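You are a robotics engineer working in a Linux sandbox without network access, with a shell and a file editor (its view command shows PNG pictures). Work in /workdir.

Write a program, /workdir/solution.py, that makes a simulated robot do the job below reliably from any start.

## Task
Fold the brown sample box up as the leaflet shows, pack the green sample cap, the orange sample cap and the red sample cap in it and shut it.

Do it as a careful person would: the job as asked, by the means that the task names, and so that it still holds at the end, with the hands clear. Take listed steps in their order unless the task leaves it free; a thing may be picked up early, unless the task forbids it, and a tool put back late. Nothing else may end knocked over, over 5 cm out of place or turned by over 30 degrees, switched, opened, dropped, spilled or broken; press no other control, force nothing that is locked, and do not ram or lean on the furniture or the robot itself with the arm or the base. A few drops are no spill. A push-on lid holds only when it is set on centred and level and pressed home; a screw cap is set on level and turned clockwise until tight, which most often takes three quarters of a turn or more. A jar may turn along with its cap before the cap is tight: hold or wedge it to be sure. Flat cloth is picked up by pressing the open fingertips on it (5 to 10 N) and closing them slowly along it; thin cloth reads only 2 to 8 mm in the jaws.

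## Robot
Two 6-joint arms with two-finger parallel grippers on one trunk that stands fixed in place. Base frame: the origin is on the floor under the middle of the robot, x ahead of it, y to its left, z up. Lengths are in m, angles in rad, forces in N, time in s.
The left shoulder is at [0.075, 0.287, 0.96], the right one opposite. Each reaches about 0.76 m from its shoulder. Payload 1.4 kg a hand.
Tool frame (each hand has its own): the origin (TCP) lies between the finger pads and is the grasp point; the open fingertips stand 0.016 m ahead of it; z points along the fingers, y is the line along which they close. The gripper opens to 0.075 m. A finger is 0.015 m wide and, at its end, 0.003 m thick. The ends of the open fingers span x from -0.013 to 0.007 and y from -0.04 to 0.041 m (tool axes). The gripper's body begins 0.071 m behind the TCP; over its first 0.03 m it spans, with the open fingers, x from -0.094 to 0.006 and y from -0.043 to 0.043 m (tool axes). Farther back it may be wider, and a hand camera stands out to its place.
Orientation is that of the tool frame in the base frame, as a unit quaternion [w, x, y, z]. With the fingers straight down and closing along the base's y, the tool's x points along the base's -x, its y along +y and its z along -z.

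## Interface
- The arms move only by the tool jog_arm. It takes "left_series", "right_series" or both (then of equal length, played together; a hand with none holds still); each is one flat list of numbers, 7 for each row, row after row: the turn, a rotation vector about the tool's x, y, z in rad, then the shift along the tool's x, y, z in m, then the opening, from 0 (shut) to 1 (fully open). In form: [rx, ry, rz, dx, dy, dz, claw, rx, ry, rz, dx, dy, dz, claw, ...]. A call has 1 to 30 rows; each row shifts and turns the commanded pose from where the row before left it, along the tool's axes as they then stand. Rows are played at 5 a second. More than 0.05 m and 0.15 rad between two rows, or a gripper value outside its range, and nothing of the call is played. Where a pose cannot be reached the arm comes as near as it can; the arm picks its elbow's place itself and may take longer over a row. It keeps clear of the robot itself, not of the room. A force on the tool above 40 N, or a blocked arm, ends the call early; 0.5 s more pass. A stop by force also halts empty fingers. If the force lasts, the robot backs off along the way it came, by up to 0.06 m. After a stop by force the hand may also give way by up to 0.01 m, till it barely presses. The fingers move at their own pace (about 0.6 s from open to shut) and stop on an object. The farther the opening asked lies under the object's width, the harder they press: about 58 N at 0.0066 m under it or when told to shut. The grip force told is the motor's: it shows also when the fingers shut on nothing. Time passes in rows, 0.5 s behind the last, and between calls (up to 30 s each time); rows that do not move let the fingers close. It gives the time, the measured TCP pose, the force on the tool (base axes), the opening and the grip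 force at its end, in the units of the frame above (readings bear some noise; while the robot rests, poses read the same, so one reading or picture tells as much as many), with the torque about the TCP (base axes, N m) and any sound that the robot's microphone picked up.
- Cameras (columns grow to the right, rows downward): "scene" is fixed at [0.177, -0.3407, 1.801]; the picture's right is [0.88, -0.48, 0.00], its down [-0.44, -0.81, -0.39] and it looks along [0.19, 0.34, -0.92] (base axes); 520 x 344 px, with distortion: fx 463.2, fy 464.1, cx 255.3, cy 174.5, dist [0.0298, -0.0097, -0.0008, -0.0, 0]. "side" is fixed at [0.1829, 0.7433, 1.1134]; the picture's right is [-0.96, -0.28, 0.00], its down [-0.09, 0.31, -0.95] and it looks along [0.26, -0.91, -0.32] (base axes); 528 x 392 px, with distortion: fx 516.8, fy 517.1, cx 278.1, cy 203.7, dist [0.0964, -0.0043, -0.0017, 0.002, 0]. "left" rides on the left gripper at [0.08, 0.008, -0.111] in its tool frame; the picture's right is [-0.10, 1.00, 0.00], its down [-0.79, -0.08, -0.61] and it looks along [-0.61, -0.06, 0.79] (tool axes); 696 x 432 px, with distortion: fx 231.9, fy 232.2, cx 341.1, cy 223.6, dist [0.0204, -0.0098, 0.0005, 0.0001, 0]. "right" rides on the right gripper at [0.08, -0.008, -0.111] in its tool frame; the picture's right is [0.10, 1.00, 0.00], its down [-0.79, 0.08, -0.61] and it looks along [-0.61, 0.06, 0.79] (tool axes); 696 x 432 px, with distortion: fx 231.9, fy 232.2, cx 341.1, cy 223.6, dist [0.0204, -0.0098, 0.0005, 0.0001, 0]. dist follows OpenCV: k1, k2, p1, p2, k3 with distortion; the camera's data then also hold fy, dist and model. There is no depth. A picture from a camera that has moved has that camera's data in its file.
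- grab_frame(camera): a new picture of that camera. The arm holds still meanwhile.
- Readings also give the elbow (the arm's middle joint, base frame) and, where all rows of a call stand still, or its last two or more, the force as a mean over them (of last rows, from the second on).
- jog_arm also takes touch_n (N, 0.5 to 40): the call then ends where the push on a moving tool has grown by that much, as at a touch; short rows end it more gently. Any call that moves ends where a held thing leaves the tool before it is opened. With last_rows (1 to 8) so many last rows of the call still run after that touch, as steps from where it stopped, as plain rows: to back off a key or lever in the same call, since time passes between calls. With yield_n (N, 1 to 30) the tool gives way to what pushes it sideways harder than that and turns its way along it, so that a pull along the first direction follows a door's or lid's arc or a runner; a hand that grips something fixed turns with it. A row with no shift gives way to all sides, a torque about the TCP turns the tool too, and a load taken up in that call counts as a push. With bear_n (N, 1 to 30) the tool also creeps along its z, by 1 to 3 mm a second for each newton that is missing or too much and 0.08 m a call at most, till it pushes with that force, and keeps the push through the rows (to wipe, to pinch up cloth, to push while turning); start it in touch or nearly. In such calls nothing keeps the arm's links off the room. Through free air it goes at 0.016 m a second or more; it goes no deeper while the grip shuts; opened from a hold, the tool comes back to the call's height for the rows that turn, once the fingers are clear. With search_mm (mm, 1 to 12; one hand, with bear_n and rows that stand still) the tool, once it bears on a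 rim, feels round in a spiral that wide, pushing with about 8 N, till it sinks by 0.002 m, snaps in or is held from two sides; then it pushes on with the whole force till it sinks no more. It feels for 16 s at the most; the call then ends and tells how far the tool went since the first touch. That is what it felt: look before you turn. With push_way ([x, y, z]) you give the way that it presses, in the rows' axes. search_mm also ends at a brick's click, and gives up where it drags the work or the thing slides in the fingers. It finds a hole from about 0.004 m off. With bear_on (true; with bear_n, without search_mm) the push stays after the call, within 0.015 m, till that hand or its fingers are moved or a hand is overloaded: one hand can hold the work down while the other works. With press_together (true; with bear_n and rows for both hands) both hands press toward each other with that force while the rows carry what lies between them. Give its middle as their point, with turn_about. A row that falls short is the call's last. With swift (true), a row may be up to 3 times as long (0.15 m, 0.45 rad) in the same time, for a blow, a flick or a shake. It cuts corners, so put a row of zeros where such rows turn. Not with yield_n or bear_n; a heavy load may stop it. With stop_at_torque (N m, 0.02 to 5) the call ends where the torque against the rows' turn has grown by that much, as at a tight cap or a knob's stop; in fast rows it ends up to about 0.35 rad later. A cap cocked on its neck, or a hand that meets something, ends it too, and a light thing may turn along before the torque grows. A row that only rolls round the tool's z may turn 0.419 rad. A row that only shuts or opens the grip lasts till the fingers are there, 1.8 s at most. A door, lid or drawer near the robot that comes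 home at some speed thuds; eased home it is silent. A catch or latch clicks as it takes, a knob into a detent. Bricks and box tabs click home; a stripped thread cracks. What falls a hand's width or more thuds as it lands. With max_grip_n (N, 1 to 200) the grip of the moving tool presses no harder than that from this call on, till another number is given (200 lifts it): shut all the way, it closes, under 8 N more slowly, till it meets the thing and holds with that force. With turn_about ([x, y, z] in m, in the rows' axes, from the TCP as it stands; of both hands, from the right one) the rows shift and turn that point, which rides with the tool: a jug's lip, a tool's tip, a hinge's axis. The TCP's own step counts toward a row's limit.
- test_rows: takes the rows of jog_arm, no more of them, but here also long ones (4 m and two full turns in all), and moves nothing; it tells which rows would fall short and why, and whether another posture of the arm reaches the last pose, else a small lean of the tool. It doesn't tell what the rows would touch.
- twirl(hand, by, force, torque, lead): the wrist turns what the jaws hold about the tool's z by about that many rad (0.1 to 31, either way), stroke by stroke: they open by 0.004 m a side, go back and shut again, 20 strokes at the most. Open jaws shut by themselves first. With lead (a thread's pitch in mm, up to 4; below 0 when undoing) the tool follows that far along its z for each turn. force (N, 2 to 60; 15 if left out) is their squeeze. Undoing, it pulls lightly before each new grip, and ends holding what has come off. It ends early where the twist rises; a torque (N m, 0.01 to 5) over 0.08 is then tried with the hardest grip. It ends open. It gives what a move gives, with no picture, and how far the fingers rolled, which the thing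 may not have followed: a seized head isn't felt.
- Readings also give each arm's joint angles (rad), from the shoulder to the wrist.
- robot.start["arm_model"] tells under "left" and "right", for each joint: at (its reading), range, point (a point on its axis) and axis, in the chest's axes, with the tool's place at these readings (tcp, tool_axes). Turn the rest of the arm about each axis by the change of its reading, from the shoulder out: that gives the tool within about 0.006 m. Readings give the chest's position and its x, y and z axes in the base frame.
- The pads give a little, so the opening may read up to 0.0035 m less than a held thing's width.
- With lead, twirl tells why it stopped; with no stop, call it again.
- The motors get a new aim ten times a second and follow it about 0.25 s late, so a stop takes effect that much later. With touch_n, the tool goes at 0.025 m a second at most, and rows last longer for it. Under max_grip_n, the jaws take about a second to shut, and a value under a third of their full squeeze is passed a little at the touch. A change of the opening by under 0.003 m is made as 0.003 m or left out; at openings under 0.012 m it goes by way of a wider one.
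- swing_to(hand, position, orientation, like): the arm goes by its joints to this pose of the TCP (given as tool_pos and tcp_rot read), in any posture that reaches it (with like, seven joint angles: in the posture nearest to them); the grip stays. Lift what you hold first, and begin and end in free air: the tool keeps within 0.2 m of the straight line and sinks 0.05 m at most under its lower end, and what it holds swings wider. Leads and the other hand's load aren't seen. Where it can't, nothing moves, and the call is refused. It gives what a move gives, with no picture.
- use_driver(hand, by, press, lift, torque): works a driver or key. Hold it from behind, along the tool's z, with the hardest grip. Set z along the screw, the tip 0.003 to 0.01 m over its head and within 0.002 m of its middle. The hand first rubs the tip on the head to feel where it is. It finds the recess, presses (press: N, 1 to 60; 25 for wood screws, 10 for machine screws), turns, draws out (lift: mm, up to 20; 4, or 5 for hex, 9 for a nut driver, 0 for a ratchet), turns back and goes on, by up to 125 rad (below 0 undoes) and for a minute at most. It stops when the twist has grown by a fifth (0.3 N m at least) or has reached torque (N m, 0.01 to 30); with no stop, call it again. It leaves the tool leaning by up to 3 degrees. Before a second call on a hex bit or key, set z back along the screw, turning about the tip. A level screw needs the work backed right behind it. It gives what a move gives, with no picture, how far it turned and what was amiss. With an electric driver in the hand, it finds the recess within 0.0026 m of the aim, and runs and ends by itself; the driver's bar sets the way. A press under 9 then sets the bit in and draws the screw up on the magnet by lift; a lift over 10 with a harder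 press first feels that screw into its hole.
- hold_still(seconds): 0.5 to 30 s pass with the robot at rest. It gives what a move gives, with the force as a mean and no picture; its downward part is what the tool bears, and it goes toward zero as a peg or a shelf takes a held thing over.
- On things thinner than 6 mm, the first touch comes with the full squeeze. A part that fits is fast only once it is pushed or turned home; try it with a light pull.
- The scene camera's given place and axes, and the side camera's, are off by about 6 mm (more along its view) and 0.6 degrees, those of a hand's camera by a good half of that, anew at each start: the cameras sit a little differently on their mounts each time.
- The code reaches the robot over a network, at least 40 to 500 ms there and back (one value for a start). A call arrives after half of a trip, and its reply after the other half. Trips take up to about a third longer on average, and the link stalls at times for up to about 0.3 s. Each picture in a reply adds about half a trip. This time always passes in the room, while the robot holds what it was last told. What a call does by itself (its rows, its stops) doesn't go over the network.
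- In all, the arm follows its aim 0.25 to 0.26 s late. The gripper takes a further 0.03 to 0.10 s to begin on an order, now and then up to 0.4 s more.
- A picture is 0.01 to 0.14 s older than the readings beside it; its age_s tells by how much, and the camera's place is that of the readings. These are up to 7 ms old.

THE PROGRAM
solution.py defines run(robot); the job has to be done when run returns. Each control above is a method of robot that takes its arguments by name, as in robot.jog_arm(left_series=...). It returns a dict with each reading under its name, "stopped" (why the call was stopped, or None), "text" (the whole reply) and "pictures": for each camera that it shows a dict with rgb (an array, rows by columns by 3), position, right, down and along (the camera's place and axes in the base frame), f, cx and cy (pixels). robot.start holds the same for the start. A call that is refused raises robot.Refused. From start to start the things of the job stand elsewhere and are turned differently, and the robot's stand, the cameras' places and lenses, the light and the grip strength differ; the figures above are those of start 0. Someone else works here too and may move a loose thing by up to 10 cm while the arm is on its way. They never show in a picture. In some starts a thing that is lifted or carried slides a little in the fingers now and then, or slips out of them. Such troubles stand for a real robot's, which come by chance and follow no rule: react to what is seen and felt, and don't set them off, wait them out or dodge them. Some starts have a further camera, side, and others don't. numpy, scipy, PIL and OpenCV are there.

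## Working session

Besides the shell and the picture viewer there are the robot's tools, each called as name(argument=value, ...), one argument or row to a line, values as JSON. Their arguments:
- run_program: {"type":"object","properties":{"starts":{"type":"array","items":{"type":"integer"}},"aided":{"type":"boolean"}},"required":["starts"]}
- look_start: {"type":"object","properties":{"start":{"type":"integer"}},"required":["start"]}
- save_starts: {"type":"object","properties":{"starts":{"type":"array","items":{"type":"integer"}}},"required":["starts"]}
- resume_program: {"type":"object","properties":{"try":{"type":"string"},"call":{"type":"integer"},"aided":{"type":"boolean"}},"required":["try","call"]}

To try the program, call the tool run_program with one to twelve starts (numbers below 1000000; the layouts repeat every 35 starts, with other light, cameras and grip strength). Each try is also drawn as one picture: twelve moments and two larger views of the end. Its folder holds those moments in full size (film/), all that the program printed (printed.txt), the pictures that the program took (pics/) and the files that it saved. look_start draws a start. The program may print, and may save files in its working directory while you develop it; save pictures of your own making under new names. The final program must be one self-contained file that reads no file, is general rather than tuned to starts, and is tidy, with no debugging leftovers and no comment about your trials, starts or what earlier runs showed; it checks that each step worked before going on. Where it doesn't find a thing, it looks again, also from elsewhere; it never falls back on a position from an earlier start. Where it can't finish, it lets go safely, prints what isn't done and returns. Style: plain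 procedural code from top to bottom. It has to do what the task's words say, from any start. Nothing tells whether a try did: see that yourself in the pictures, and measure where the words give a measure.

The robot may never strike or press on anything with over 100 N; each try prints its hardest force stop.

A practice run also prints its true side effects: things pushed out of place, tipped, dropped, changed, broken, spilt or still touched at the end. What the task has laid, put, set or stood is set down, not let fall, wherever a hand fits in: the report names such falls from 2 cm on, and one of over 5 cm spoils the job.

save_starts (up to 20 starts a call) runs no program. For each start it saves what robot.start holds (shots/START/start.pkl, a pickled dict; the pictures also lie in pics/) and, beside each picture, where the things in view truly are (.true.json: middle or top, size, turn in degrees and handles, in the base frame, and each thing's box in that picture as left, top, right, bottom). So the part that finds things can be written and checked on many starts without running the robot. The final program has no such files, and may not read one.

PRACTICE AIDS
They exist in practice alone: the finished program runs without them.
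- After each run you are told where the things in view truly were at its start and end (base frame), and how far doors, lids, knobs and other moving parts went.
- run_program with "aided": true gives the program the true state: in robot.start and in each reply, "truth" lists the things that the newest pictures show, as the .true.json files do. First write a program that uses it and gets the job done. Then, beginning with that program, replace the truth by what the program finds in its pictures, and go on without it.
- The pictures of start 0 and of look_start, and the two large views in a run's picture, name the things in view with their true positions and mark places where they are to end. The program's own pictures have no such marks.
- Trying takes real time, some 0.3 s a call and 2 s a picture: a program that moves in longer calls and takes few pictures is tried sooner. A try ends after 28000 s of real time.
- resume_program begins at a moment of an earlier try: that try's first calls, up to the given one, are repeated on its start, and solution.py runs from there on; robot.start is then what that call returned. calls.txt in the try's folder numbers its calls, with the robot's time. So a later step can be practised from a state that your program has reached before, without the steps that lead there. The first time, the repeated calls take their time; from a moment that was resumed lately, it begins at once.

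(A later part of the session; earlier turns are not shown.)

```bash
cd /workdir; cat src/f_steps.py src/z_run.py
```

```text
# ---------------------------------------------------------------- the steps

FRONTWARD, LIDWARD = (-1, 0), (1, 0)
# Where a hand lies low on the table beside the box, for each of the box's working places
LOW_ZONES = {"left side": [rectangle(-70, 130, -270, 0), rectangle(-155, 262, -200, 0)],
             "right side": [rectangle(-70, 130, 0, 270), rectangle(-155, 262, 0, 200)],
             "left wing": [rectangle(75, 275, -255, 0)], "right wing": [rectangle(75, 275, 0, 255)],
             "front": [rectangle(-285, 0, -80, 110)], "lid": [rectangle(0, 390, -100, 110)]}
ROUTE = ("right side", "left side", "right side", "front", "left wing", "right wing", "lid")
SLOTS = ((-11, 59), (24, 0), (-11, -59))


def set_up():
    """Calibrates, finds the table and the caps, and chooses where the box is to lie for each step."""
    views = calibrate()
    map_table(views[1:])
    for colour in CAPS:
        NOW.caps[colour] = find_cap(views, colour)
        if NOW.caps[colour] is None:
            locate(colour)
    near, far, right = table_edges()
    left = min(room((x, 0), (0, 1)) for x in (0.36, 0.4, 0.44, 0.48))
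    y = np.clip(right + 0.35, -0.05, 0.06)
    NOW.places = {"pivot": (np.clip(min(near + 0.15, far - 0.255), 0.33, 0.43), y / 2),
                  "front": (np.clip(near + 0.19, 0.34, 0.42), y, 98),
                  "lid": (max(0.345, near + 0.13), min(y, 0), 98)}
    for hand, s in SIDE.items():
        shift = np.clip(0.325 - left, 0, 0.03) if hand == "left" else 0
        NOW.places[hand + " side"] = np.clip(far - 0.2, 0.395, 0.41), -s * 0.035 - shift, 180 - s * 14
        NOW.places[hand + " wing"] = np.clip(far - 0.135, 0.44, 0.46) - shift, -s * 0.07 - shift, 180 - s * 30


def fold_sides():
    """The blank is turned lid toward the robot, so that each hand has the other-named side next to it."""
    clear_way(ROUTE)
    for hand in HANDS[::-1]:
        goal = NOW.places[hand + " side"]
        if hand == "right":
            achieve("turn the blank round", lambda: lies_at(*goal), lambda: drag_stroke(goal, NOW.places["pivot"]), 14)
        bring(goal)
        out = (0, -SIDE[hand])
        stand_up(hand, OTHER[hand] + " side", (20, out[1] * 101.5), out, 41, slide=70)


def fold_ear(hand, name):
    """Grips an ear from above and twists it in, its tip lifted over the slots, while the other hand holds the base."""
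    side, end = SIDE[OTHER[hand]], PANELS[name][2][0]
    hinge = np.array([end * 63.2, side * (101.5 + 22.5 * cos(NOW.box[OTHER[hand] + " side"]))])

    def pose(angle, pitch):
        way, lift = np.array([end * cos(angle), -side * sin(angle)]), min(angle, 90) / 30
        heading = NOW.box["yaw"] + np.degrees(np.arctan2(way[1], way[0]))
        return spot(*hinge + 33 * way, 23 + lift), facing(heading, pitch + lift)

    def arc(option):
        return [pose(angle, option[1]) for angle in np.linspace(option[0], 147, 10)]

    options = [(start, pitch) for start in np.arange(max(0, NOW.box[name]), 120, 3) for pitch in (0, 3, 6, 9)]
    start, pitch = first_reachable(hand, sorted(options, key=sum), arc)
    press(OTHER[hand], spot(0, -side * 54, 3), leaning(180, -5, side * 27), 9)
    take(hand, pose((start + NOW.box[name]) / 2, pitch)[0], pose(start, pitch)[1], 40, alone=False)
    go(hand, *[to(*step) for step in arc((start, pitch))[1:]], turn_step=0.14, hold=2)
    wait(8)
    go(hand, *[to(*pose(angle, pitch)) for angle in np.linspace(147, 87, 4)], turn_step=0.14)
    leave(hand)
    lift_off(OTHER[hand])
    NOW.box[name] = 87


def fold_ears():
    for hand in HANDS[::-1]:
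        for name in (OTHER[hand] + " front ear", OTHER[hand] + " back ear"):
            bring(NOW.places[OTHER[hand] + " side"])
            achieve("fold the " + name, lambda: NOW.box[name] > 70, lambda: fold_ear(hand, name), 3, {name: (-30, 100)})


def on_front(front, top, far, off=0.0, v=0.0):
    """A place on the straight inner wall: far from its crease, and off its outer face."""
    angle = front + top
    return spot(-66.7 - 41 * cos(front) - (6.8 + far) * cos(angle) - off * sin(angle), v,
                1.5 + 41 * sin(front) + (6.8 + far) * sin(angle) - off * cos(angle))


def hold_for_front():
    press("left", spot(25, -25, 3), leaning(-110, -38, -8), 16)


def raise_front():
    """Takes the inner wall and lifts the whole front by it, pulling inward so that the base crease takes the bend."""
    def way(front, force):
        top = 20 - front / 10
        return to(on_front(front, top, 15, v=12), astride(FRONTWARD, 18, front + top - 90),
                  push=force * along(sin(front), 0, cos(front)))

    start_crease("right", ["top", "inner"], (-111, 10), FRONTWARD, 43.5, (0, 20))
    hold_for_front()
    fork("right", (-66.7, 12), FRONTWARD, 88, 66, 18, alone=False)
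    go("right", *[way(front, 3.5) for front in np.linspace(12, 93, 8)], hold=2)
    wait(6)
    go("right", *[way(front, 0) for front in np.linspace(90, 55, 4)])
    leave("right", back=0.045)
    lift_off("left")
    NOW.box.update(front=52, top=16)


def roll_front():
    """One finger rolls the inner wall over and down; the jaws squeeze both walls together and press the tabs home."""
    def way(at, lean, opening, push=None):
        return to(at, astride(FRONTWARD, 12, -lean), opening, push, finger(FRONTWARD, -1, opening + 3, 5))

    def over(front, top, lean, opening, force, off=3):
        return way(on_front(front, top, 27, off), lean, opening, force * along(sin(front + top), 0, cos(front + top)))

    def inside(z, opening, lean=0):
        return way(spot(opening - 66.7, 0, z), lean, opening)

    hold_for_front()
    front, top = NOW.box["front"], NOW.box["top"] + NOW.box["inner"]
    if top < 70:
        first = over(front, top, 50, 45, 0, off=14)
        come("right", dict(first, at=first["at"] + along(-0.02, 0, 0.04)), alone=False)
        go("right", first, hold=2)
        go("right", over(front + 3, top + 4, 50, 45, 0), over(72, top + 6, 48, 45, 1.5), over(90, top + 9, 45, 45, 3),
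           over(90, 60, 38, 45, 4.5), over(90, 75, 30, 42, 5), over(90, 90, 22, 40, 4), step=0.01, hold=0)
    else:
        hover("right", way(spot(-70, 0, 52), 35, 43), over=0, alone=False)
        go("right", way(spot(-50, 0, 54), 30, 43, along(2, 0, 0)), way(spot(-31, 0, 48), 24, 41, along(2, 0, -1)), step=0.01)
    servo("right", [inside(36, 35, 12), inside(28, 33, 4), inside(21, 31), inside(16, 29), inside(15, 27)], 14, step=0.008)
    go("right", *[inside(14, opening) for opening in (23, 19, 15, 10)], step=0.008)
    go("right", to(gap=0))
    go("right", to(), max_grip_n=12)
    for force in (12, 20, 26, 32):
        go("right", to(push=-force * UP), push_step=3, hold=2)
        if "click" in NOW.sounds:
            break
    go("right", to(push=np.zeros(3)), hold=0)
    leave("right", 35, 0.06)
    press("right", spot(-62, 0, 45), astride(FRONTWARD, 12, 0), 22, alone=False)
    lift_off("right")
    lift_off("left")


def fold_front():
    clear_way(ROUTE[3:])
    bring(NOW.places["front"])
    achieve("raise the front wall", lambda: NOW.box["front"] > 35, raise_front, 3, {"front": (0, 90), "top": (0, 60)})
    achieve("roll the front wall over and lock it", lambda: NOW.box["front"] > 82, roll_front, 5,
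            {"front": (30, 94), "top": (0, 92)},
            ({}, dict(front=89, top=88, inner=92), dict(front=52, top=54, inner=63)))


def fold_wings():
    """The wings and the flap are creased while the lid still lies on the table, which bears it."""
    for hand in HANDS:
        bring(NOW.places[hand + " wing"])
        out = (0, -SIDE[hand])
        stand_up(hand, OTHER[hand] + " wing", (170, out[1] * 97), out, 32.5, slide=45)
    bring(NOW.places["lid"])
    stand_up("left", "flap", (230.5, -5), LIDWARD, 32, top=100)


def on_lid(back, lid, far, off=0.0, v=0.0):
    """A place on the lid: far from its crease, and off its inner face."""
    angle = back + lid
    return spot(66.6 + 41 * cos(back) + far * cos(angle) - off * sin(angle), v,
                1.5 + 41 * sin(back) + far * sin(angle) + off * cos(angle))


def lift_lid():
    """Lifts the lid off the table by the near wing, close to the back wall so that its crease takes the bend."""
    def way(back):
        return to(on_lid(back, 0, 45, 13, 97), facing(NOW.box["yaw"] + 180, 42 - 0.86 * back))

    press("right", spot(8, -35, 3), leaning(-90, 33), 15)
    take("left", way(0)["at"], way(0)["turn"], alone=False)
    servo("left", [way(back) for back in np.linspace(12, 50, 4)], 6)
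    wait(6)
    go("left", *[dict(way(back), push=np.zeros(3)) for back in (40, 30, 20)])
    leave("left")
    lift_off("right")
    NOW.box["back"] = 22


def behind_lid(back, lid, opening=0, force=None):
    """The left hand against the lid's outside. With the jaws open, the second finger backs the back wall."""
    angle = back + lid
    lean = np.interp(angle, (30, 90, 108, 147, 153, 168, 180), (62, 48, 40, 33, 33, 26, 22))
    push = None if force is None else force * along(-sin(angle), 0, cos(angle))
    return to(on_lid(back, lid, np.interp(angle, (20, 75), (90, 62)), -1.5), astride(LIDWARD, max(2, 10 - angle / 11), -lean),
              opening, push, finger(LIDWARD, -1, opening + 3, 4))


def push_lid_upright():
    """Pushes the back wall up from behind the lid, while the right hand holds the front wall down."""
    back, lid = NOW.box["back"], NOW.box["lid"]
    press("right", spot(-62.5, 0, 44), leaning(-90, 35, -10), 15)
    go("right", to(push=along(2.5, 0, -15)))
    first = behind_lid(back - 14, lid)
    come("left", dict(first, at=first["at"] + along(0.06, 0, 0.08)), alone=False)
    go("left", to(first["at"] + along(0.05, 0, 0.007)), first, step=0.015)
    go("left", *[behind_lid(angle, max(lid, 0), force=1) for angle in np.linspace(back, 90, 6)], step=0.015)


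def draw_back(hand, u):
    aim = ARM[hand].aim
    go(hand, to(aim["at"] + along(u / 1000, 0, 0.02), push=np.zeros(3)), hold=0)


def raise_lid():
    if NOW.box["back"] + NOW.box["lid"] < 15:
        return lift_lid()
    push_lid_upright()
    go("left", behind_lid(90, 4, force=1.5))
    wait(8)
    go("left", *[behind_lid(angle, 0, force=0) for angle in (80, 65, 50, 35)], step=0.015)
    draw_back("left", 70)
    lift_off("right")
    NOW.box["back"] = 52


def fold_back():
    """Caps on the lid's side are first brought round to the front, while the way over the box is still open."""
    ahead = (GRID - spot(0, 0)[:2]) @ along(1, 0, 0)[:2]
    for colour in CAPS:
        if in_box(flat(NOW.caps[colour]))[0] > 30:
            move_cap(colour, best_place(colour, -np.maximum(*map(reach_map, HANDS)) - (ahead > -0.03)))
    survey()
    achieve("raise the back wall", lambda: NOW.box["back"] > 40, raise_lid, 5, {"back": (0, 90), "lid": (-10, 50)})


def is_packed(view, colour, slot):
    seen = GRID[from_above(view, cap_colours(view)[colour], CAP_HEIGHT) > 0.5]
    places = np.array([in_box(flat(place))[:2] for place in seen]).reshape(-1, 2)
    return (np.linalg.norm(places - slot, axis=1) < 34).sum() > 120


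def pack():
    """The farther off a cap stands, the more the fingers lean to take it, and the farther off is its slot."""
    loose = sorted(CAPS, key=lambda colour: norm(NOW.caps[colour] - shoulder("right")[:2]))
    slots = dict(zip(loose, SLOTS))
    for _ in range(3):
        for colour in loose:
            move_cap(colour, spot(*slots[colour])[:2], wrap(NOW.box["yaw"] - 90))
            survey()
        travel({"right": to(spot(0, -10, 110), facing(NOW.box["yaw"] - 90, 12), 75), "left": resting("left")}, hold=4)
        view = take_view("right")
        loose = [colour for colour in CAPS if not is_packed(view, colour, slots[colour])]
        if not loose:
            return
        for colour in loose:
            locate(colour)
    raise Trouble("the caps don't all lie in the box")


def close_lid():
    """The left hand lowers the lid; a right fingertip bends the flap in and leads it down behind the front wall."""
    push_lid_upright()
    lid = max(NOW.box["lid"], 2)
    go("left", behind_lid(90, lid, 72, 1.5), hold=3)
    servo("left", [behind_lid(90, angle, 72) for angle in np.linspace(lid, 57, 5)[1:]], 4.5, step=0.012)
    go("right", to(push=np.zeros(3)), to(spot(-115, 0, 75)), to(spot(-90, 0, 105), astride(FRONTWARD, 12, -48)), hold=0)
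    servo("left", [behind_lid(90, 63, 72)] * 2, 4.5, step=0.012)
    go("right", to(spot(-70, 0, 99)), hold=3)
    settle("right", tries=1)
    go("right", to(spot(-62, 0, 90)), to(spot(-54, 0, 83), push=along(2.5, 0, -1)), to(spot(-48, 0, 78), push=along(3.5, 0, 0)),
       step=0.005, hold=2)
    for lid, u, z in ((69, -48, 68), (74, -49, 58), (79, -51, 49)):
        move({"left": [behind_lid(90, lid, 72, 4.5)], "right": [to(spot(u, 0, z))]}, step=0.005)
    move({"left": [behind_lid(90, 84, 72, 8)], "right": [to(spot(-72, 0, 58), push=np.zeros(3))]}, step=0.008, hold=2)
    draw_back("right", -40)
    go("left", behind_lid(90, 90, 72, 10), step=0.008, push_step=2.5)
    wait(8)
    go("left", to(push=np.zeros(3)), to(ARM["left"].aim["at"] + along(0.004, 0, 0.01)), hold=2)
    go("left", to(ARM["left"].aim["at"] + along(0.02, 0, 0.07)), hold=0)


def shut():
    bring(NOW.places["lid"])
    achieve("shut the lid", lambda: NOW.box["back"] > 80 and NOW.box["back"] + NOW.box["lid"] > 173, close_lid, 5,
            {"back": (30, 94), "lid": (-10, 100)}, ({}, dict(back=88, lid=94, flap=84), dict(back=55, lid=55, flap=57)))


STEPS = (("finding the things", set_up), ("the sides", fold_sides), ("the ears", fold_ears),
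         ("the front wall", fold_front), ("the wings and the flap", fold_wings), ("the back wall", fold_back),
         ("packing the caps", pack), ("shutting the lid", shut))


def begin(robot):
    NOW.robot, NOW.reply = robot, robot.start
    for hand, arm in ARM.items():
        arm.error, arm.friction = np.zeros(17), np.array([JOINT_FRICTION, JOINT_FRICTION])
        arm.aim = dict(gap=gap(hand), point=fingertip())
        rebase(hand)
        aim_here(hand)


def run(robot):
    begin(robot)
    for done, (_, step) in enumerate(STEPS):
        try:
            step()
        except (Trouble, robot.Refused) as trouble:
            print(f"Stopped: {trouble}. Not done: {', '.join(name for name, _ in STEPS[done:])}.")
            back_off()
            return
    rest(*HANDS)
    print("The box is folded, packed and shut.")
```

```bash
cd /workdir; cat src/e_caps.py; cat src/dbg.py
```

```text
# ---------------------------------------------------------------- handling the caps

# x, y, z in the tool frame and radius: the open fingertips, the gripper's body, the wrist and the camera
HAND_BALLS = np.array([(-5, -39, 6, 8), (-5, 39, 6, 8), (-70, -25, -90, 24), (-70, 25, -90, 24), (-15, -25, -90, 24),
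                       (-15, 25, -90, 24), (-44, 0, -166, 42), (88, 0, -111, 34)]) / 1000
GRIP_HEIGHT = TABLE + 0.009


def distances(marked):
    """For each cell of GRID, how far it is to the nearest marked one."""
    return distance_transform_edt(marked == 0) * CELL if marked.any() else np.ones(marked.shape)


def footprint(pieces):
    return paint(GRID.shape[:2], [cell(piece) for piece in pieces])


def table_edges():
    """The x of the table's near edge, the x where the free table ends ahead, and the y of its right edge."""
    far = 0.4 + min(room((0.4, y), (1, 0)) for y in (-0.1, 0, 0.1))
    return 0.4 - room((0.4, 0), (-1, 0)), far, -room((0.4, 0), (0, -1))


def obstacles(colour):
    """What stands around a cap, as name -> (top, distance map)."""
    near, _, right = table_edges()
    x, y = np.moveaxis(GRID, -1, 0)
    tops = [(solid[:, 2].max() - TABLE, solid) for solid in solids(NOW.box)]
    caps = [np.linalg.norm(GRID - place, axis=-1) - CAP_RADIUS for other, place in NOW.caps.items() if other != colour]
    return {"leaflets": (TABLE + 0.27, distances(~NOW.free & (x > near + 0.08) & (y > right + 0.05))),
            "trunk": (TRUNK[2], distances((x < TRUNK[0]) & (np.abs(y) < TRUNK[1]))),
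            "walls": (TABLE + 0.046, distances(footprint([solid for top, solid in tops if top > 0.012]))),
            "lid": (box_top(), distances(footprint([solid for top, solid in tops if top > 0.055]))),
            "caps": (TABLE + CAP_HEIGHT, np.min(caps + [np.ones(x.shape)], axis=0))}


def crowding(around, path):
    """A cost that grows as the hand, along a path, comes within 2 cm of what stands around."""
    balls = np.array([at + (HAND_BALLS[:, :3] - fingertip()) @ turn.T for at, turn in path])
    gaps = [np.maximum(sample(far, cell(balls)), balls[..., 2] - top) - HAND_BALLS[:, 3] for top, far in around.values()]
    return (np.maximum(0, 1 - np.array(gaps) / 0.02) ** 2).sum()


def plan_carry(colour, goal, end_yaw=None):
    """The hand and the path that carry a cap low and level to its goal with the most room."""
    start, around = NOW.caps[colour], obstacles(colour)
    elbowed = np.array([min(start[0], goal[0]), max(tuple(start), tuple(goal))[1]])
    options = []
    for detour, corner in enumerate(((start + goal) / 2, elbowed)):
        track = np.vstack([np.linspace(start, corner, 9), np.linspace(corner, goal, 9)[1:]])
        lifts = np.interp(sample(around["walls"][1], cell(track)), (0.055, 0.085), (0.054, 0.034))
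        places = np.column_stack([np.vstack([start, track, goal]), GRIP_HEIGHT + np.r_[0, lifts, 0.002]])
        for pitch in (0, 10, 20, 30):
            for yaw in range(-90, 91, 15):
                yaws = np.interp(range(len(places)), (3, 15), (yaw, yaw if end_yaw is None else end_yaw))
                path = [(at, facing(heading, pitch)) for at, heading in zip(places, yaws)]
                options.append((crowding(around, path) + 0.1 * detour + pitch / 100 + abs(yaw) / 1000, path))
    for _, path in sorted(options, key=lambda option: option[0]):
        for hand in HANDS[::1 if start[1] + goal[1] > 0 else -1]:
            if all(can_reach(hand, *step) for step in [(at + 0.08 * UP, turn) for at, turn in (path[0], path[-1])] + path):
                return hand, path
    raise Trouble(f"the {colour} cap is out of reach")


def locate(colour):
    """Looks for a cap from several places over the table."""
    for x, y in ((0.29, 0.29), (0.36, 0.12), (0.22, 0.42)):
        for hand in HANDS:
            rise(hand, box_top() + 0.04)
        z = max(TABLE + 0.17, box_top() + 0.05)
        travel({hand: to(np.array([x, y * SIDE[hand], z]), facing(0), 75) for hand in HANDS}, hold=3)
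        place = find_cap([take_view(camera) for camera in ("scene", *HANDS)], colour)
        if place is not None:
            NOW.caps[colour] = place
            return
    raise Trouble(f"the {colour} cap isn't to be seen")


def check_cap(hand):
    if not 50 < gap(hand) < 62:
        raise Trouble(f"the {hand} hand isn't holding the cap")


def carry_cap(colour, goal, end_yaw):
    hand, path = plan_carry(colour, goal, end_yaw)
    at, turn = path[0]
    come(hand, to(at + 0.08 * UP, turn, 75))
    go(hand, to(at + 0.07 * UP), hold=4)
    seen = find_cap([take_view(hand)], colour)
    if seen is None or norm(seen - at[:2]) > 0.025:
        raise Trouble("it isn't where it was")
    at = np.append(seen, at[2])
    go(hand, to(at + 0.026 * UP), step=0.015, hold=2)
    settle(hand, tries=1)
    go(hand, to(at), step=0.008, hold=2)
    if where(hand)[0][2] > at[2] + 0.006:
        raise Trouble("the fingers don't get down beside it")
    go(hand, to(gap=0), hold=3, max_grip_n=15)
    check_cap(hand)
    go(hand, to(np.append(seen, path[1][0][2])), *[to(*step) for step in path[2:-1]], hold=2)
    check_cap(hand)
    settle(hand, tries=1)
    go(hand, to(path[-1][0]), step=0.008, hold=2)
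    check_cap(hand)
    if where(hand)[0][2] > GRIP_HEIGHT + 0.009:
        raise Trouble("it doesn't get down to its place")
    NOW.caps[colour] = where(hand)[0][:2]
    go(hand, to(gap=66), to(), to(path[-1][0] + 0.04 * UP), to(path[-1][0] + 0.08 * UP), hold=0, max_grip_n=FULL_GRIP)


def move_cap(colour, goal, end_yaw=None):
    """Sets a cap down at a goal; finds it anew if it has been moved or has slipped."""
    for _ in range(6):
        try:
            return carry_cap(colour, goal, end_yaw)
        except (Trouble, NOW.robot.Refused) as trouble:
            print(f"{colour} cap: {trouble}")
            back_off()
        locate(colour)
    raise Trouble(f"couldn't move the {colour} cap")


def working_area(route):
    """The distance of each cell from where the box, and the hands lying low beside it, will pass."""
    pieces = []
    poses = [[NOW.box[key] for key in POSE]] + [NOW.places[name] for name in route]
    for a, b in zip(poses, poses[1:]):
        for share in np.linspace(0, 1, 12):
            pose = np.add(a, share * np.array([b[0] - a[0], b[1] - a[1], wrap(b[2] - a[2])]))
            pieces += solids({**NOW.box, **dict(zip(POSE, pose))})
    for name, (x, y, yaw) in zip(route, poses[1:]):
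        pieces += [flat([x, y]) + flat(zone) / 1000 @ about(UP, yaw).T for zone in LOW_ZONES.get(name, [])]
    return distances(footprint(pieces))


def reach_map(hand):
    return np.linalg.norm(GRID - shoulder(hand)[:2], axis=-1)


def best_place(colour, worth):
    """The cell of most worth among those where a cap stands safely and can be taken up again."""
    around, reach = obstacles(colour), np.minimum(*map(reach_map, HANDS))
    fits = ((distances(~NOW.free) > 0.045) & (around["caps"][1] > 0.055) & (around["walls"][1] > 0.05)
            & (reach > 0.17) & (reach < 0.56) & (around["trunk"][1] > 0.075))
    worth = worth + 0.2 * np.minimum(around["leaflets"][1], 0.13)
    return GRID.reshape(-1, 2)[np.where(fits, worth, -np.inf).argmax()]


def clear_way(route):
    """Parks the caps away from where the box will be worked on."""
    leeway = np.minimum(working_area(route), 0.07)
    for colour in CAPS * 2:
        place = NOW.caps[colour]
        reach = reach_map("left" if place[1] > 0 else "right")
        goal = best_place(colour, leeway - 0.02 * np.linalg.norm(GRID - place, axis=-1) - 0.1 * np.maximum(reach, 0.42)
                          - (GRID[..., 1] * place[1] < 0))
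        present, better = sample(leeway, cell(np.array([place, goal])))
        if present < min(0.045, better - 0.012):
            move_cap(colour, goal)

# ======================= development hooks (never in the final file)
import sys, pickle, time, traceback, copy, os
np.set_printoptions(precision=4, suppress=True, linewidth=250)
OUT=open('out.txt','w')
def P(*a): print(*a,file=OUT,flush=True)
NAMES={'left side':'left side','right side':'right side','left front ear':'left front ear','right front ear':'right front ear','left back ear':'left back ear','right back ear':'right back ear','front wall':'front','wall top':'top','inner wall':'inner','back wall':'back','lid':'lid','lid flap':'flap','left lid wing':'left wing','right lid wing':'right wing'}
SH={'left side':'LS','right side':'RS','left front ear':'LFE','right front ear':'RFE','left back ear':'LBE','right back ear':'RBE','front':'FW','top':'WT','inner':'IW','back':'BW','lid':'lid','flap':'LF','left wing':'LW','right wing':'RW'}
PIV={'front wall':(-66.7,0),'back wall':(66.6,0),'left side':(0,101.5),'right side':(0,-101.5)}
DB=SimpleNamespace(truth={},calls=0,n=0,t0=time.time(),off=np.zeros(3),last='',save=True,base='')
def truth_of(T):
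    A=[];Bb=[];d={}
    for t in T:
        n=t['name'][17:]
        if t['name']=='brown sample box': A.append((0,0));Bb.append(t['centre'][:2]); d['z']=t['centre'][2]*1e3-741; d['tilt']=t['tilt']
        if n in PIV: A.append(PIV[n]);Bb.append(t['pivot'][:2])
        if n in NAMES and 'now' in t: d[NAMES[n]]=t['now']
    if len(A)>1:
        A=np.array(A)/1e3;Bb=np.array(Bb); a=A-A.mean(0);b=Bb-Bb.mean(0)
        y=np.degrees(np.arctan2((a[:,0]*b[:,1]-a[:,1]*b[:,0]).sum(),(a*b).sum())); c=Bb.mean(0)-about(UP,y)[:2,:2]@A.mean(0); d.update(x=c[0],y=c[1],yaw=y)
    caps=[t['centre'] for t in T if t['name']=='sample cap']
    if caps: d['caps']=caps
    return d
class Spy:
    def __init__(s,r): s.r=r; s.start=r.start; s.Refused=r.Refused
    def __getattr__(s,k):
        f=getattr(s.r,k)
        def g(**kw):
            r=f(**kw); DB.calls+=1; DB.prev=dict(DB.truth); DB.truth.update(truth_of(r.get('truth',[])))
            extra=[l for l in r['text'].split('\n') if l.strip() and not l.startswith(('left_','right_','t:','chest','left joints','right joints','stops so far'))]
            if (extra or r['stopped']) and k!='grab_frame': P('  !!',r['t'],[e[:200] for e in extra])
            return r
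        return g
def angles(d,ref=None,tol=1.5): return ' '.join(f'{SH[n]}{d[n]:.0f}' for n in SH if n in d and abs(d[n]-(ref or {}).get(n,0))>tol)
def caller():
    f=sys._getframe(2)
    while f.f_code.co_name in ('play','move','go','travel','servo','settle','_play','<lambda>'): f=f.f_back
    return f'{f.f_code.co_name}:{f.f_lineno-f.f_code.co_firstlineno}'
def true_in_box():
    T=DB.truth
    if not NOW.box or 'x' not in T: return ''
    p=in_box(np.array([T['x']+DB.off[0],T['y']+DB.off[1],0])); return f" box[{p[0]:.0f} {p[1]:.0f} {wrap(T['yaw']+DB.off[2]-NOW.box['yaw']):.1f}]"+(f" z{T['z']:.0f} tilt{T['tilt']}" if T.get('tilt') or T.get('z',0)>1.5 else '')
_play=play
def play(targets,**kw):
    try: _play(targets,**kw)
    finally:
        s=f"{caller():16s} t{NOW.reply['t']:.0f}"; v=lambda a: '['+' '.join(f'{x:.0f}' for x in a)+']'
        for h in targets:
            p=where(h)[0]; F=np.array(NOW.reply.get(h+'_mean force',NOW.reply[h+'_force']))
            if NOW.box: s+=f" {h[0]}{v(in_box(p))} e{v(in_box(p)-in_box(ARM[h].aim['at']))} w{gap(h):.0f} F{v(about(UP,-NOW.box['yaw'])@F)}"
        P(s,angles(DB.truth,NOW.box)+true_in_box())
_take_view=take_view
def take_view(c):
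    v=_take_view(c); DB.n+=1; v.n=DB.n
    if DB.save:
        os.makedirs('views',exist_ok=True)
        pickle.dump(dict({k:x for k,x in vars(v).items() if k not in('logs','warmth','card','light')},truth=dict(DB.truth),box=copy.deepcopy(NOW.box),t=NOW.reply['t'],off=DB.off),open(f'views/{DB.n:03d}.pkl','wb'))
    return v
_sight_blank=sight_blank
def sight_blank(view,box):
    ok=_sight_blank(view,box); P('sight',view.camera,ok,np.round((view.seen[0]-view.pose[0])*1e3,1),np.round(np.degrees(rotvec(view.seen[1]@view.pose[1].T)),2),np.round(view.apexes.ravel(),1)); return ok
_fit_arms=fit_arms
def fit_arms(views,box):
    t=time.time(); r=_fit_arms(views,box); T=DB.truth
    if 'x' in T: DB.off=np.array([NOW.box['x']-T['x'],NOW.box['y']-T['y'],wrap(NOW.box['yaw']-T['yaw'])])
    P('fit_arms',len(views),round(r,2),'off',np.round(DB.off*[1e3,1e3,1],1),f'{time.time()-t:.1f}s')
    if len(views)>9:
        for h in HANDS: e=ARM[h].error; P('  ',h,np.round(np.degrees(e[:6]),1),np.round(e[6:9]*1e3,1),np.round(np.degrees(e[9:11]),1),np.round(e[11:14]*1e3,1),np.round(np.degrees(e[14:]),2))
        tr=rot(np.radians(NOW.box['yaw']-box['yaw'])*UP); E=[]
        for v in views:
            p=flat([NOW.box['x'],NOW.box['y']])+tr@(v.seen[0]-flat([box['x'],box['y']])); w=rotvec(tr@v.seen[1]@v.pose[1].T); tcp=true_pose(v.camera,v.q,ARM[v.camera].error)[0]
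            E.append(np.r_[(p-v.pose[0]+np.cross(w,tcp-p))*1e3,np.degrees(w)])
        P('   rms at tcp',np.round(np.sqrt(np.mean(np.square(E),0)),2),'max',np.round(np.abs(E).max(0),2))
    return r
def dump(tag):
    os.makedirs('states',exist_ok=True)
    pickle.dump(dict(now={k:v for k,v in vars(NOW).items() if k not in('robot','reply')},arm={h:vars(a) for h,a in ARM.items()},truth=DB.truth,off=DB.off,calls=DB.calls,n=DB.n),open(f'states/{DB.calls:04d}.pkl','wb'))
    P(f'## state {DB.calls} t{NOW.reply["t"]:.0f} real{time.time()-DB.t0:.0f} {tag}')
def diffs(box):
    T=DB.truth
    return ' '.join(f'{SH[n]}{box[n]:.0f}'+(f'({T[n]:.0f})' if n in T and abs(T[n]-box[n])>2.5 else '') for n in SH if abs(box[n])>2.5 or abs(T.get(n,0))>2.5)
_measure=measure
def measure(views,*a):
    t=time.time(); r=_measure(views,*a); P(f'  measure v{views[0].n} hits{r.hits} share{r.share:.2f} {time.time()-t:.1f}s',diffs(r.box)); return r
_survey=survey
def survey(*a,**k):
    _survey(*a,**k); b=NOW.box; P(f"SURVEY {b['x']:.3f} {b['y']:.3f} {b['yaw']%360:.1f}",diffs(b)+true_in_box()); dump('survey')
_find_cap=find_cap
def find_cap(views,colour):
    r=_find_cap(views,colour); C=np.array(DB.truth.get('caps',[[0,0,0]]))[:,:2]+DB.off[:2]
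    P('  cap',colour,len(views),r,'' if r is None else np.round((r-C[np.argmin(np.linalg.norm(C-r,axis=1))])*1e3,1)); return r
_move_cap=move_cap
def move_cap(colour,goal,*a):
    P('MOVE CAP',colour,NOW.caps[colour],'->',goal); _move_cap(colour,goal,*a); dump('cap')
_print=print
def print(*a,**k):
    _print(*a,**k)
    if 'file' not in k: P('PRINT',*a)
def wrap_step(name,step):
    def f():
        dump('step '+name); step()
        if step is set_up: P('places',{k:np.round(v,3).tolist() for k,v in NOW.places.items()},'edges',np.round(table_edges(),3),'caps',NOW.caps)
    return name,f
ALL=STEPS; STEPS=tuple(wrap_step(*s) for s in STEPS); _run=run
def resume(robot,run_no):
    """loads the state saved at this call"""
    import glob
    folder=glob.glob(f'/workdir/runs/{run_no}*')[0]; S=pickle.load(open(folder+f'/states/{RESUME_CALL:04d}.pkl','rb'))
    NOW.robot,NOW.reply=Spy(robot),robot.start; vars(NOW).update(S['now'])
    for h in HANDS: vars(ARM[h]).update(S['arm'][h])
    DB.truth,DB.off,DB.calls,DB.n=S['truth'],S['off'],S['calls'],S['n']; DB.truth.update(truth_of(robot.start.get('truth',[])))
def guarded(f):
    try: f()
    except Exception: P(traceback.format_exc()); _print(traceback.format_exc()[-600:])
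    dump('end')
def run(robot):
    DB.truth=truth_of(robot.start.get('truth',[])); guarded(lambda:_run(Spy(robot)))
```

```bash
cd /workdir; cat src/b_sight.py
```

```text
# ---------------------------------------------------------------- box model

def rectangle(u0, u1, v0, v1):
    return [(u0, v0), (u1, v0), (u1, v1), (u0, v1)]


def blank_panels():
    """name -> (parent, a point on the crease, the way the panel points when flat, convex outlines), in mm."""
    panels = {
        "front": ("base", (-66.7, 0), (-1, 0), [rectangle(-107.7, -66.7, -101.5, 101.5)]),
        "top": ("front", (-107.7, 0), (-1, 0), [rectangle(-114.5, -107.7, -97, 97)]),
        "inner": ("top", (-114.5, 0), (-1, 0), [rectangle(-154.5, -114.5, -97, 97), rectangle(-157.5, -154, 40, 73),
                                                rectangle(-157.5, -154, -73, -40)]),
        "back": ("base", (66.6, 0), (1, 0), [rectangle(66.6, 107.5, -101.5, 101.5)]),
        "lid": ("back", (107.5, 0), (1, 0), [rectangle(107.5, 230.5, -97, 97)]),
        "flap": ("lid", (230.5, 0), (1, 0), [[(230.5, -91), (262.7, -80), (262.7, 80), (230.5, 91)]])}
    front_ear = np.array([(-63.2, 104.5), (-116.8, 104.5), (-116.8, 130.2), (-100, 141), (-63.2, 141)])
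    back_ear = np.array([(63.2, 104.5), (110, 104.5), (110, 130.5), (92, 141), (63.2, 141)])
    wing = np.array([(114, 97), (117, 107.5), (127, 118.5), (137, 124.5), (149, 129.5), (210.5, 129.5), (222, 97)])
    for name, s in SIDE.items():
        panels[name + " side"] = ("base", (0, s * 101.5), (0, s), [rectangle(-63.2, 63.2, s * 101.5, s * 142.5)])
        panels[name + " front ear"] = (name + " side", (-63.2, 0), (-1, 0), [front_ear * (1, s)])
        panels[name + " back ear"] = (name + " side", (63.2, 0), (1, 0), [back_ear * (1, s)])
        panels[name + " wing"] = ("lid", (0, s * 97), (0, s), [wing * (1, s)])
    return panels


def flat(points):
    return np.insert(np.asarray(points, float), 2, 0, axis=-1)


def edge_samples(outline):
    """Points every few millimetres along an outline, with the outward direction at each."""
    samples = []
    for a, b in zip(outline, np.roll(outline, -1, axis=0)):
        length = norm(b - a)
        out = np.cross(b - a, UP) / length
        out *= np.sign(out @ (a - outline.mean(0)))
        samples += [(a + (b - a) * s / length, out) for s in np.arange(length % 0.005 / 2 + 0.0025, length, 0.005)]
    return np.array(samples)


PANELS = blank_panels()
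OUTLINES = [("base", flat(rectangle(-66.7, 66.6, -101.5, 101.5)) / 1000)]
OUTLINES += [(name, flat(outline) / 1000) for name, panel in PANELS.items() for outline in panel[3]]
EDGES = [edge_samples(outline) for _, outline in OUTLINES]
HALF_CARD = 0.0015
POSE = ("x", "y", "yaw")


def panel_frames(box):
    """For each panel, the shift and turn that take its flat outline to the base frame."""
    frames = {"base": (np.array([box["x"], box["y"], TABLE + HALF_CARD]), about(UP, box["yaw"]))}
    for name, (parent, crease, out, _) in PANELS.items():
        place, turn = frames[parent]
        crease, fold = flat(crease) / 1000, about((out[1], -out[0], 0), box[name])
        frames[name] = place + turn @ (crease - fold @ crease), turn @ fold
    return frames


def solids(box):
    """The corners of each convex piece of card, in the base frame."""
    frames = panel_frames(box)
    return [frames[name][0] + np.vstack([outline + HALF_CARD * UP, outline - HALF_CARD * UP]) @ frames[name][1].T
            for name, outline in OUTLINES]


def edge_points(box):
    """For each edge sample: its place, the outward direction and the panel's normal, in the base frame."""
    frames = panel_frames(box)
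    parts = []
    for (name, _), samples in zip(OUTLINES, EDGES):
        place, turn = frames[name]
        parts.append([place + samples[:, 0] @ turn.T, samples[:, 1] @ turn.T, np.tile(turn[:, 2], (len(samples), 1))])
    return [np.vstack(column) for column in zip(*parts)]


def paint(shape, pieces):
    mask = np.zeros(shape, np.uint8)
    for piece in pieces:
        cv2.fillConvexPoly(mask, cv2.convexHull(np.int32(np.clip(piece, -4000, 4000) * 8)), 1, shift=3)
    return mask


def along(u, v, z):
    """A direction or force in the box's axes."""
    return about(UP, NOW.box["yaw"]) @ np.array([u, v, z], float)


def spot(u, v, z=0.0):
    """A place in the box's frame."""
    return np.array([NOW.box["x"], NOW.box["y"], TABLE]) + along(u, v, z) / 1000


def in_box(place):
    return about(UP, -NOW.box["yaw"]) @ (place - spot(0, 0)) * 1000


# ---------------------------------------------------------------- pictures

MOUNT = {"left": (np.array([0.0804, 0.0078, -0.111]), rot([-0.4963, -0.5477, 1.6016])),
         "right": (np.array([0.0804, -0.0079, -0.1104]), rot([-0.5335, -0.4838, 1.4154]))}
CELL = 0.004
GRID = np.stack(np.meshgrid(np.arange(0, 0.9, CELL), np.arange(-0.7, 0.7, CELL), indexing="ij"), axis=-1)
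CARD_OVER_TABLE = 0.18


def mount(hand, error):
    """The camera's pose in the tool frame. The last six entries of error are its shift and turn."""
    return MOUNT[hand][0] + error[11:14], rot(error[14:17]) @ MOUNT[hand][1]


def camera_pose(hand, q, error):
    (place, turn), (offset, tilt) = true_pose(hand, q, error), mount(hand, error)
    return place + turn @ offset, turn @ tilt


def project(view, points, pose=None):
    place, turn = pose or view.pose
    seen = (points - place) @ turn
    x, y = np.moveaxis(seen[..., :2] / np.maximum(seen[..., 2:], 1e-3), -1, 0)
    k1, k2, p1, p2, k3 = view.dist
    r2 = np.minimum(x * x + y * y, 4)
    gain = 1 + r2 * (k1 + r2 * (k2 + r2 * k3))
    return np.stack([view.f * (x * gain + 2 * p1 * x * y + p2 * (r2 + 2 * x * x)) + view.cx,
                     view.fy * (y * gain + p1 * (r2 + 2 * y * y) + 2 * p2 * x * y) + view.cy], axis=-1)


def from_above(view, image, height=0.0):
    """An image as it falls on a level plane over the table, cell by cell of GRID."""
    pixels = np.float32(project(view, np.insert(GRID, 2, TABLE + height, axis=-1)))
    return cv2.remap(np.float32(image), pixels[..., 0], pixels[..., 1], cv2.INTER_LINEAR)


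def cell(points):
    """Places as (column, row) of GRID."""
    return ((points[..., :2] - GRID[0, 0]) / CELL)[..., ::-1]


def sample(image, pixels):
    return map_coordinates(image, [pixels[..., 1], pixels[..., 0]], order=1)


def classify(view):
    """Adds the picture's log colours, its warmth, and card: 1 on card, -1 on the table, 0 on anything else."""
    view.logs = np.log(cv2.GaussianBlur(np.float32(view.rgb), (0, 0), 0.8) + 2)
    red, green, blue = np.moveaxis(view.logs, -1, 0)
    view.warmth = red - blue
    beige = (np.abs(green - (red + blue) / 2) < 0.12) & (red > np.log(30))
    near = (np.abs(GRID - (0.4, 0)) < (0.22, 0.4)).all(-1) & (from_above(view, beige) > 0.99)
    light, warmth = from_above(view, red)[near], from_above(view, view.warmth)[near]
    view.light = red - np.percentile(np.append(light, 0), 80)
    bright = from_above(view, view.light)[near] > -0.7
    counts = gaussian_filter1d(np.histogram(warmth[bright], 80, (0, 0.8))[0] + 1.0, 1.5)
    shift = round(CARD_OVER_TABLE * 100)
    table = (8 + np.argmax(counts[8:46] * counts[8 + shift:46 + shift]) + 0.5) / 100
    excess = view.warmth - table
    known = beige & (excess > -0.09) & (excess < 0.42) & ((view.light > -1) | (excess > CARD_OVER_TABLE))
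    view.card = np.float32(np.clip((excess - CARD_OVER_TABLE / 2) / 0.05, -1, 1) * known)
    return view


def take_view(camera):
    """A new picture with the camera's true pose. A hand camera's given pose tells the joint readings for it."""
    view = SimpleNamespace(**NOW.robot.grab_frame(camera=camera)["pictures"][camera], camera=camera)
    axes = Rotation.from_matrix(np.array([view.right, view.down, view.along]).T).as_matrix()
    view.pose = np.array(view.position), axes
    if camera in HANDS:
        turn = axes @ MOUNT[camera][1].T
        view.q = less_play(camera, inverse(camera, view.position - turn @ MOUNT[camera][0], turn))
        view.pose = camera_pose(camera, view.q, ARM[camera].error)
    return classify(view)


# ---------------------------------------------------------------- finding the box

def silhouette(view, box, pose=None):
    return paint(view.card.shape, [project(view, solid, pose) for solid in solids(box)])


def search(views, box, turns, reach):
    """Slides the box's outline over the table in the given turns, and gives the best place in each, best first."""
    maps = [from_above(view, view.card, 0.003) for view in views]
    middle = np.array([box["x"], box["y"]])
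    half = 90
    found = []
    for turn in turns:
        score = 0
        for view, seen in zip(views, maps):
            eye = view.pose[0]
            shadows = [eye + (solid - eye) * (eye[2] - TABLE - 0.003) / np.maximum(eye[2] - solid[:, 2:], 0.02)
                       for solid in solids({**box, "yaw": box["yaw"] + turn})]
            mask = paint((2 * half + 1,) * 2, [cell(shadow) - cell(middle) + half for shadow in shadows])
            score = score + cv2.filter2D(seen, -1, 2.0 * mask - cv2.dilate(mask, np.ones((9, 9))),
                                         borderType=cv2.BORDER_CONSTANT)
        score[np.linalg.norm(GRID - middle, axis=-1) > reach] = -np.inf
        x, y = GRID.reshape(-1, 2)[score.argmax()]
        found.append((score.max(), {**box, "x": x, "y": y, "yaw": box["yaw"] + turn}))
    return [box for _, box in sorted(found, key=lambda pair: -pair[0])]


def match_edges(view, box, pose, reach):
    """Looks for the step from card to table within reach pixels of each edge on the box's silhouette."""
    places, outs, normals = edge_points(box)
    middle = project(view, places, pose)
    across = (project(view, places + 0.001 * np.cross(outs, normals), pose) - middle)[:, ::-1] * (1, -1)
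    across /= np.linalg.norm(across, axis=1, keepdims=True) + 1e-9
    across *= np.sign(((project(view, places + 0.001 * outs, pose) - middle) * across).sum(1))[:, None]
    faces = HALF_CARD * np.sign(((project(view, places + 0.001 * normals, pose) - middle) * across).sum(1))[:, None]
    pixels = project(view, places + faces * normals, pose)
    mask = np.float32(silhouette(view, box, pose))
    exposed = sum(sample(mask, pixels + across * far) for far in (2.5, 4.5, 7)) < 0.1
    exposed &= (np.abs(sample(view.card, pixels + across * 4)) > 0.3) & (np.abs(sample(view.card, pixels - across * 4)) > 0.3)
    offsets = np.arange(-reach - 5, reach + 5.1, 0.5)
    lines = pixels[:, None] + across[:, None] * offsets[:, None]
    means = uniform_filter1d(sample(view.card, lines), 7, axis=1)
    steps = means[:, :-12] - means[:, 12:]
    slopes = -gaussian_filter1d(sample(view.warmth, lines), 2, axis=1, order=1)[:, 6:-6] * (steps > 1.2)
    best = np.clip((slopes * (1 - 0.3 * np.abs(offsets[6:-6]) / reach)).argmax(1), 2, slopes.shape[1] - 3)
    window = best[:, None] + np.arange(-2, 3)
    weights = np.maximum(np.take_along_axis(slopes, window, 1), 0) ** 2
    found = (weights * offsets[6:-6][window]).sum(1) / (weights.sum(1) + 1e-12)
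    good = np.flatnonzero(exposed & (weights.min(1) > 0) & (np.abs(found) < reach))
    return SimpleNamespace(index=good, faces=faces[good], across=across[good], exposed=int(exposed.sum()),
                           pixels=pixels[good] + across[good] * found[good, None])


def fit(views, box, spread, slack, reaches):
    """Fits the box's entries named in spread, and each camera's pose within slack (m, rad), to the card's edges."""
    names = list(spread)
    scales = np.r_[list(spread.values()), np.tile(np.repeat(slack, 3), len(views))]

    def unpack(x):
        x = x * scales
        moved = {**box, **{name: box[name] + change for name, change in zip(names, x)}}
        shifts = x[len(names):].reshape(-1, 6)
        return moved, [(view.pose[0] + s[:3], rot(s[3:]) @ view.pose[1]) for view, s in zip(views, shifts)]

    def misses(x):
        moved, poses = unpack(x)
        places, _, normals = edge_points(moved)
        return np.concatenate([((project(view, places[m.index] + m.faces * normals[m.index], pose) - m.pixels)
                                * m.across).sum(1) for view, pose, m in zip(views, poses, matches)])

    x = np.zeros(len(scales))
    for reach in reaches:
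        moved, poses = unpack(x)
        matches = [match_edges(view, moved, pose, reach) for view, pose in zip(views, poses)]
        for _ in range(4):
            miss = misses(x)
            weight = 1 / np.sqrt(1 + (miss / max(0.7, reach / 5)) ** 2)
            slope = np.array([misses(x + 1e-4 * unit) - miss for unit in np.eye(len(x))]).T / 1e-4 * weight[:, None]
            certainty = slope.T @ slope + np.eye(len(x))
            x = x - np.linalg.solve(certainty, slope.T @ (miss * weight) + x)
    moved, poses = unpack(x)
    hits = int((np.abs(misses(x)) < 1.2).sum())
    return SimpleNamespace(box=moved, poses=poses, hits=hits, share=hits / max(1, sum(m.exposed for m in matches)),
                           doubt=np.linalg.inv(certainty) * np.outer(scales, scales))


def coverage(views, box):
    """How much more card than table the box's silhouettes cover, in pixels."""
    return sum(view.card[silhouette(view, box) > 0].sum() for view in views)


def scan(views, box, name, low, high):
    """The angle of one crease that covers best; the present one, where the pictures don't tell."""
    return max(np.arange(low, high + 1, 4.0), key=lambda a: coverage(views, {**box, name: a}) - 0.5 * abs(a - box[name]))
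```

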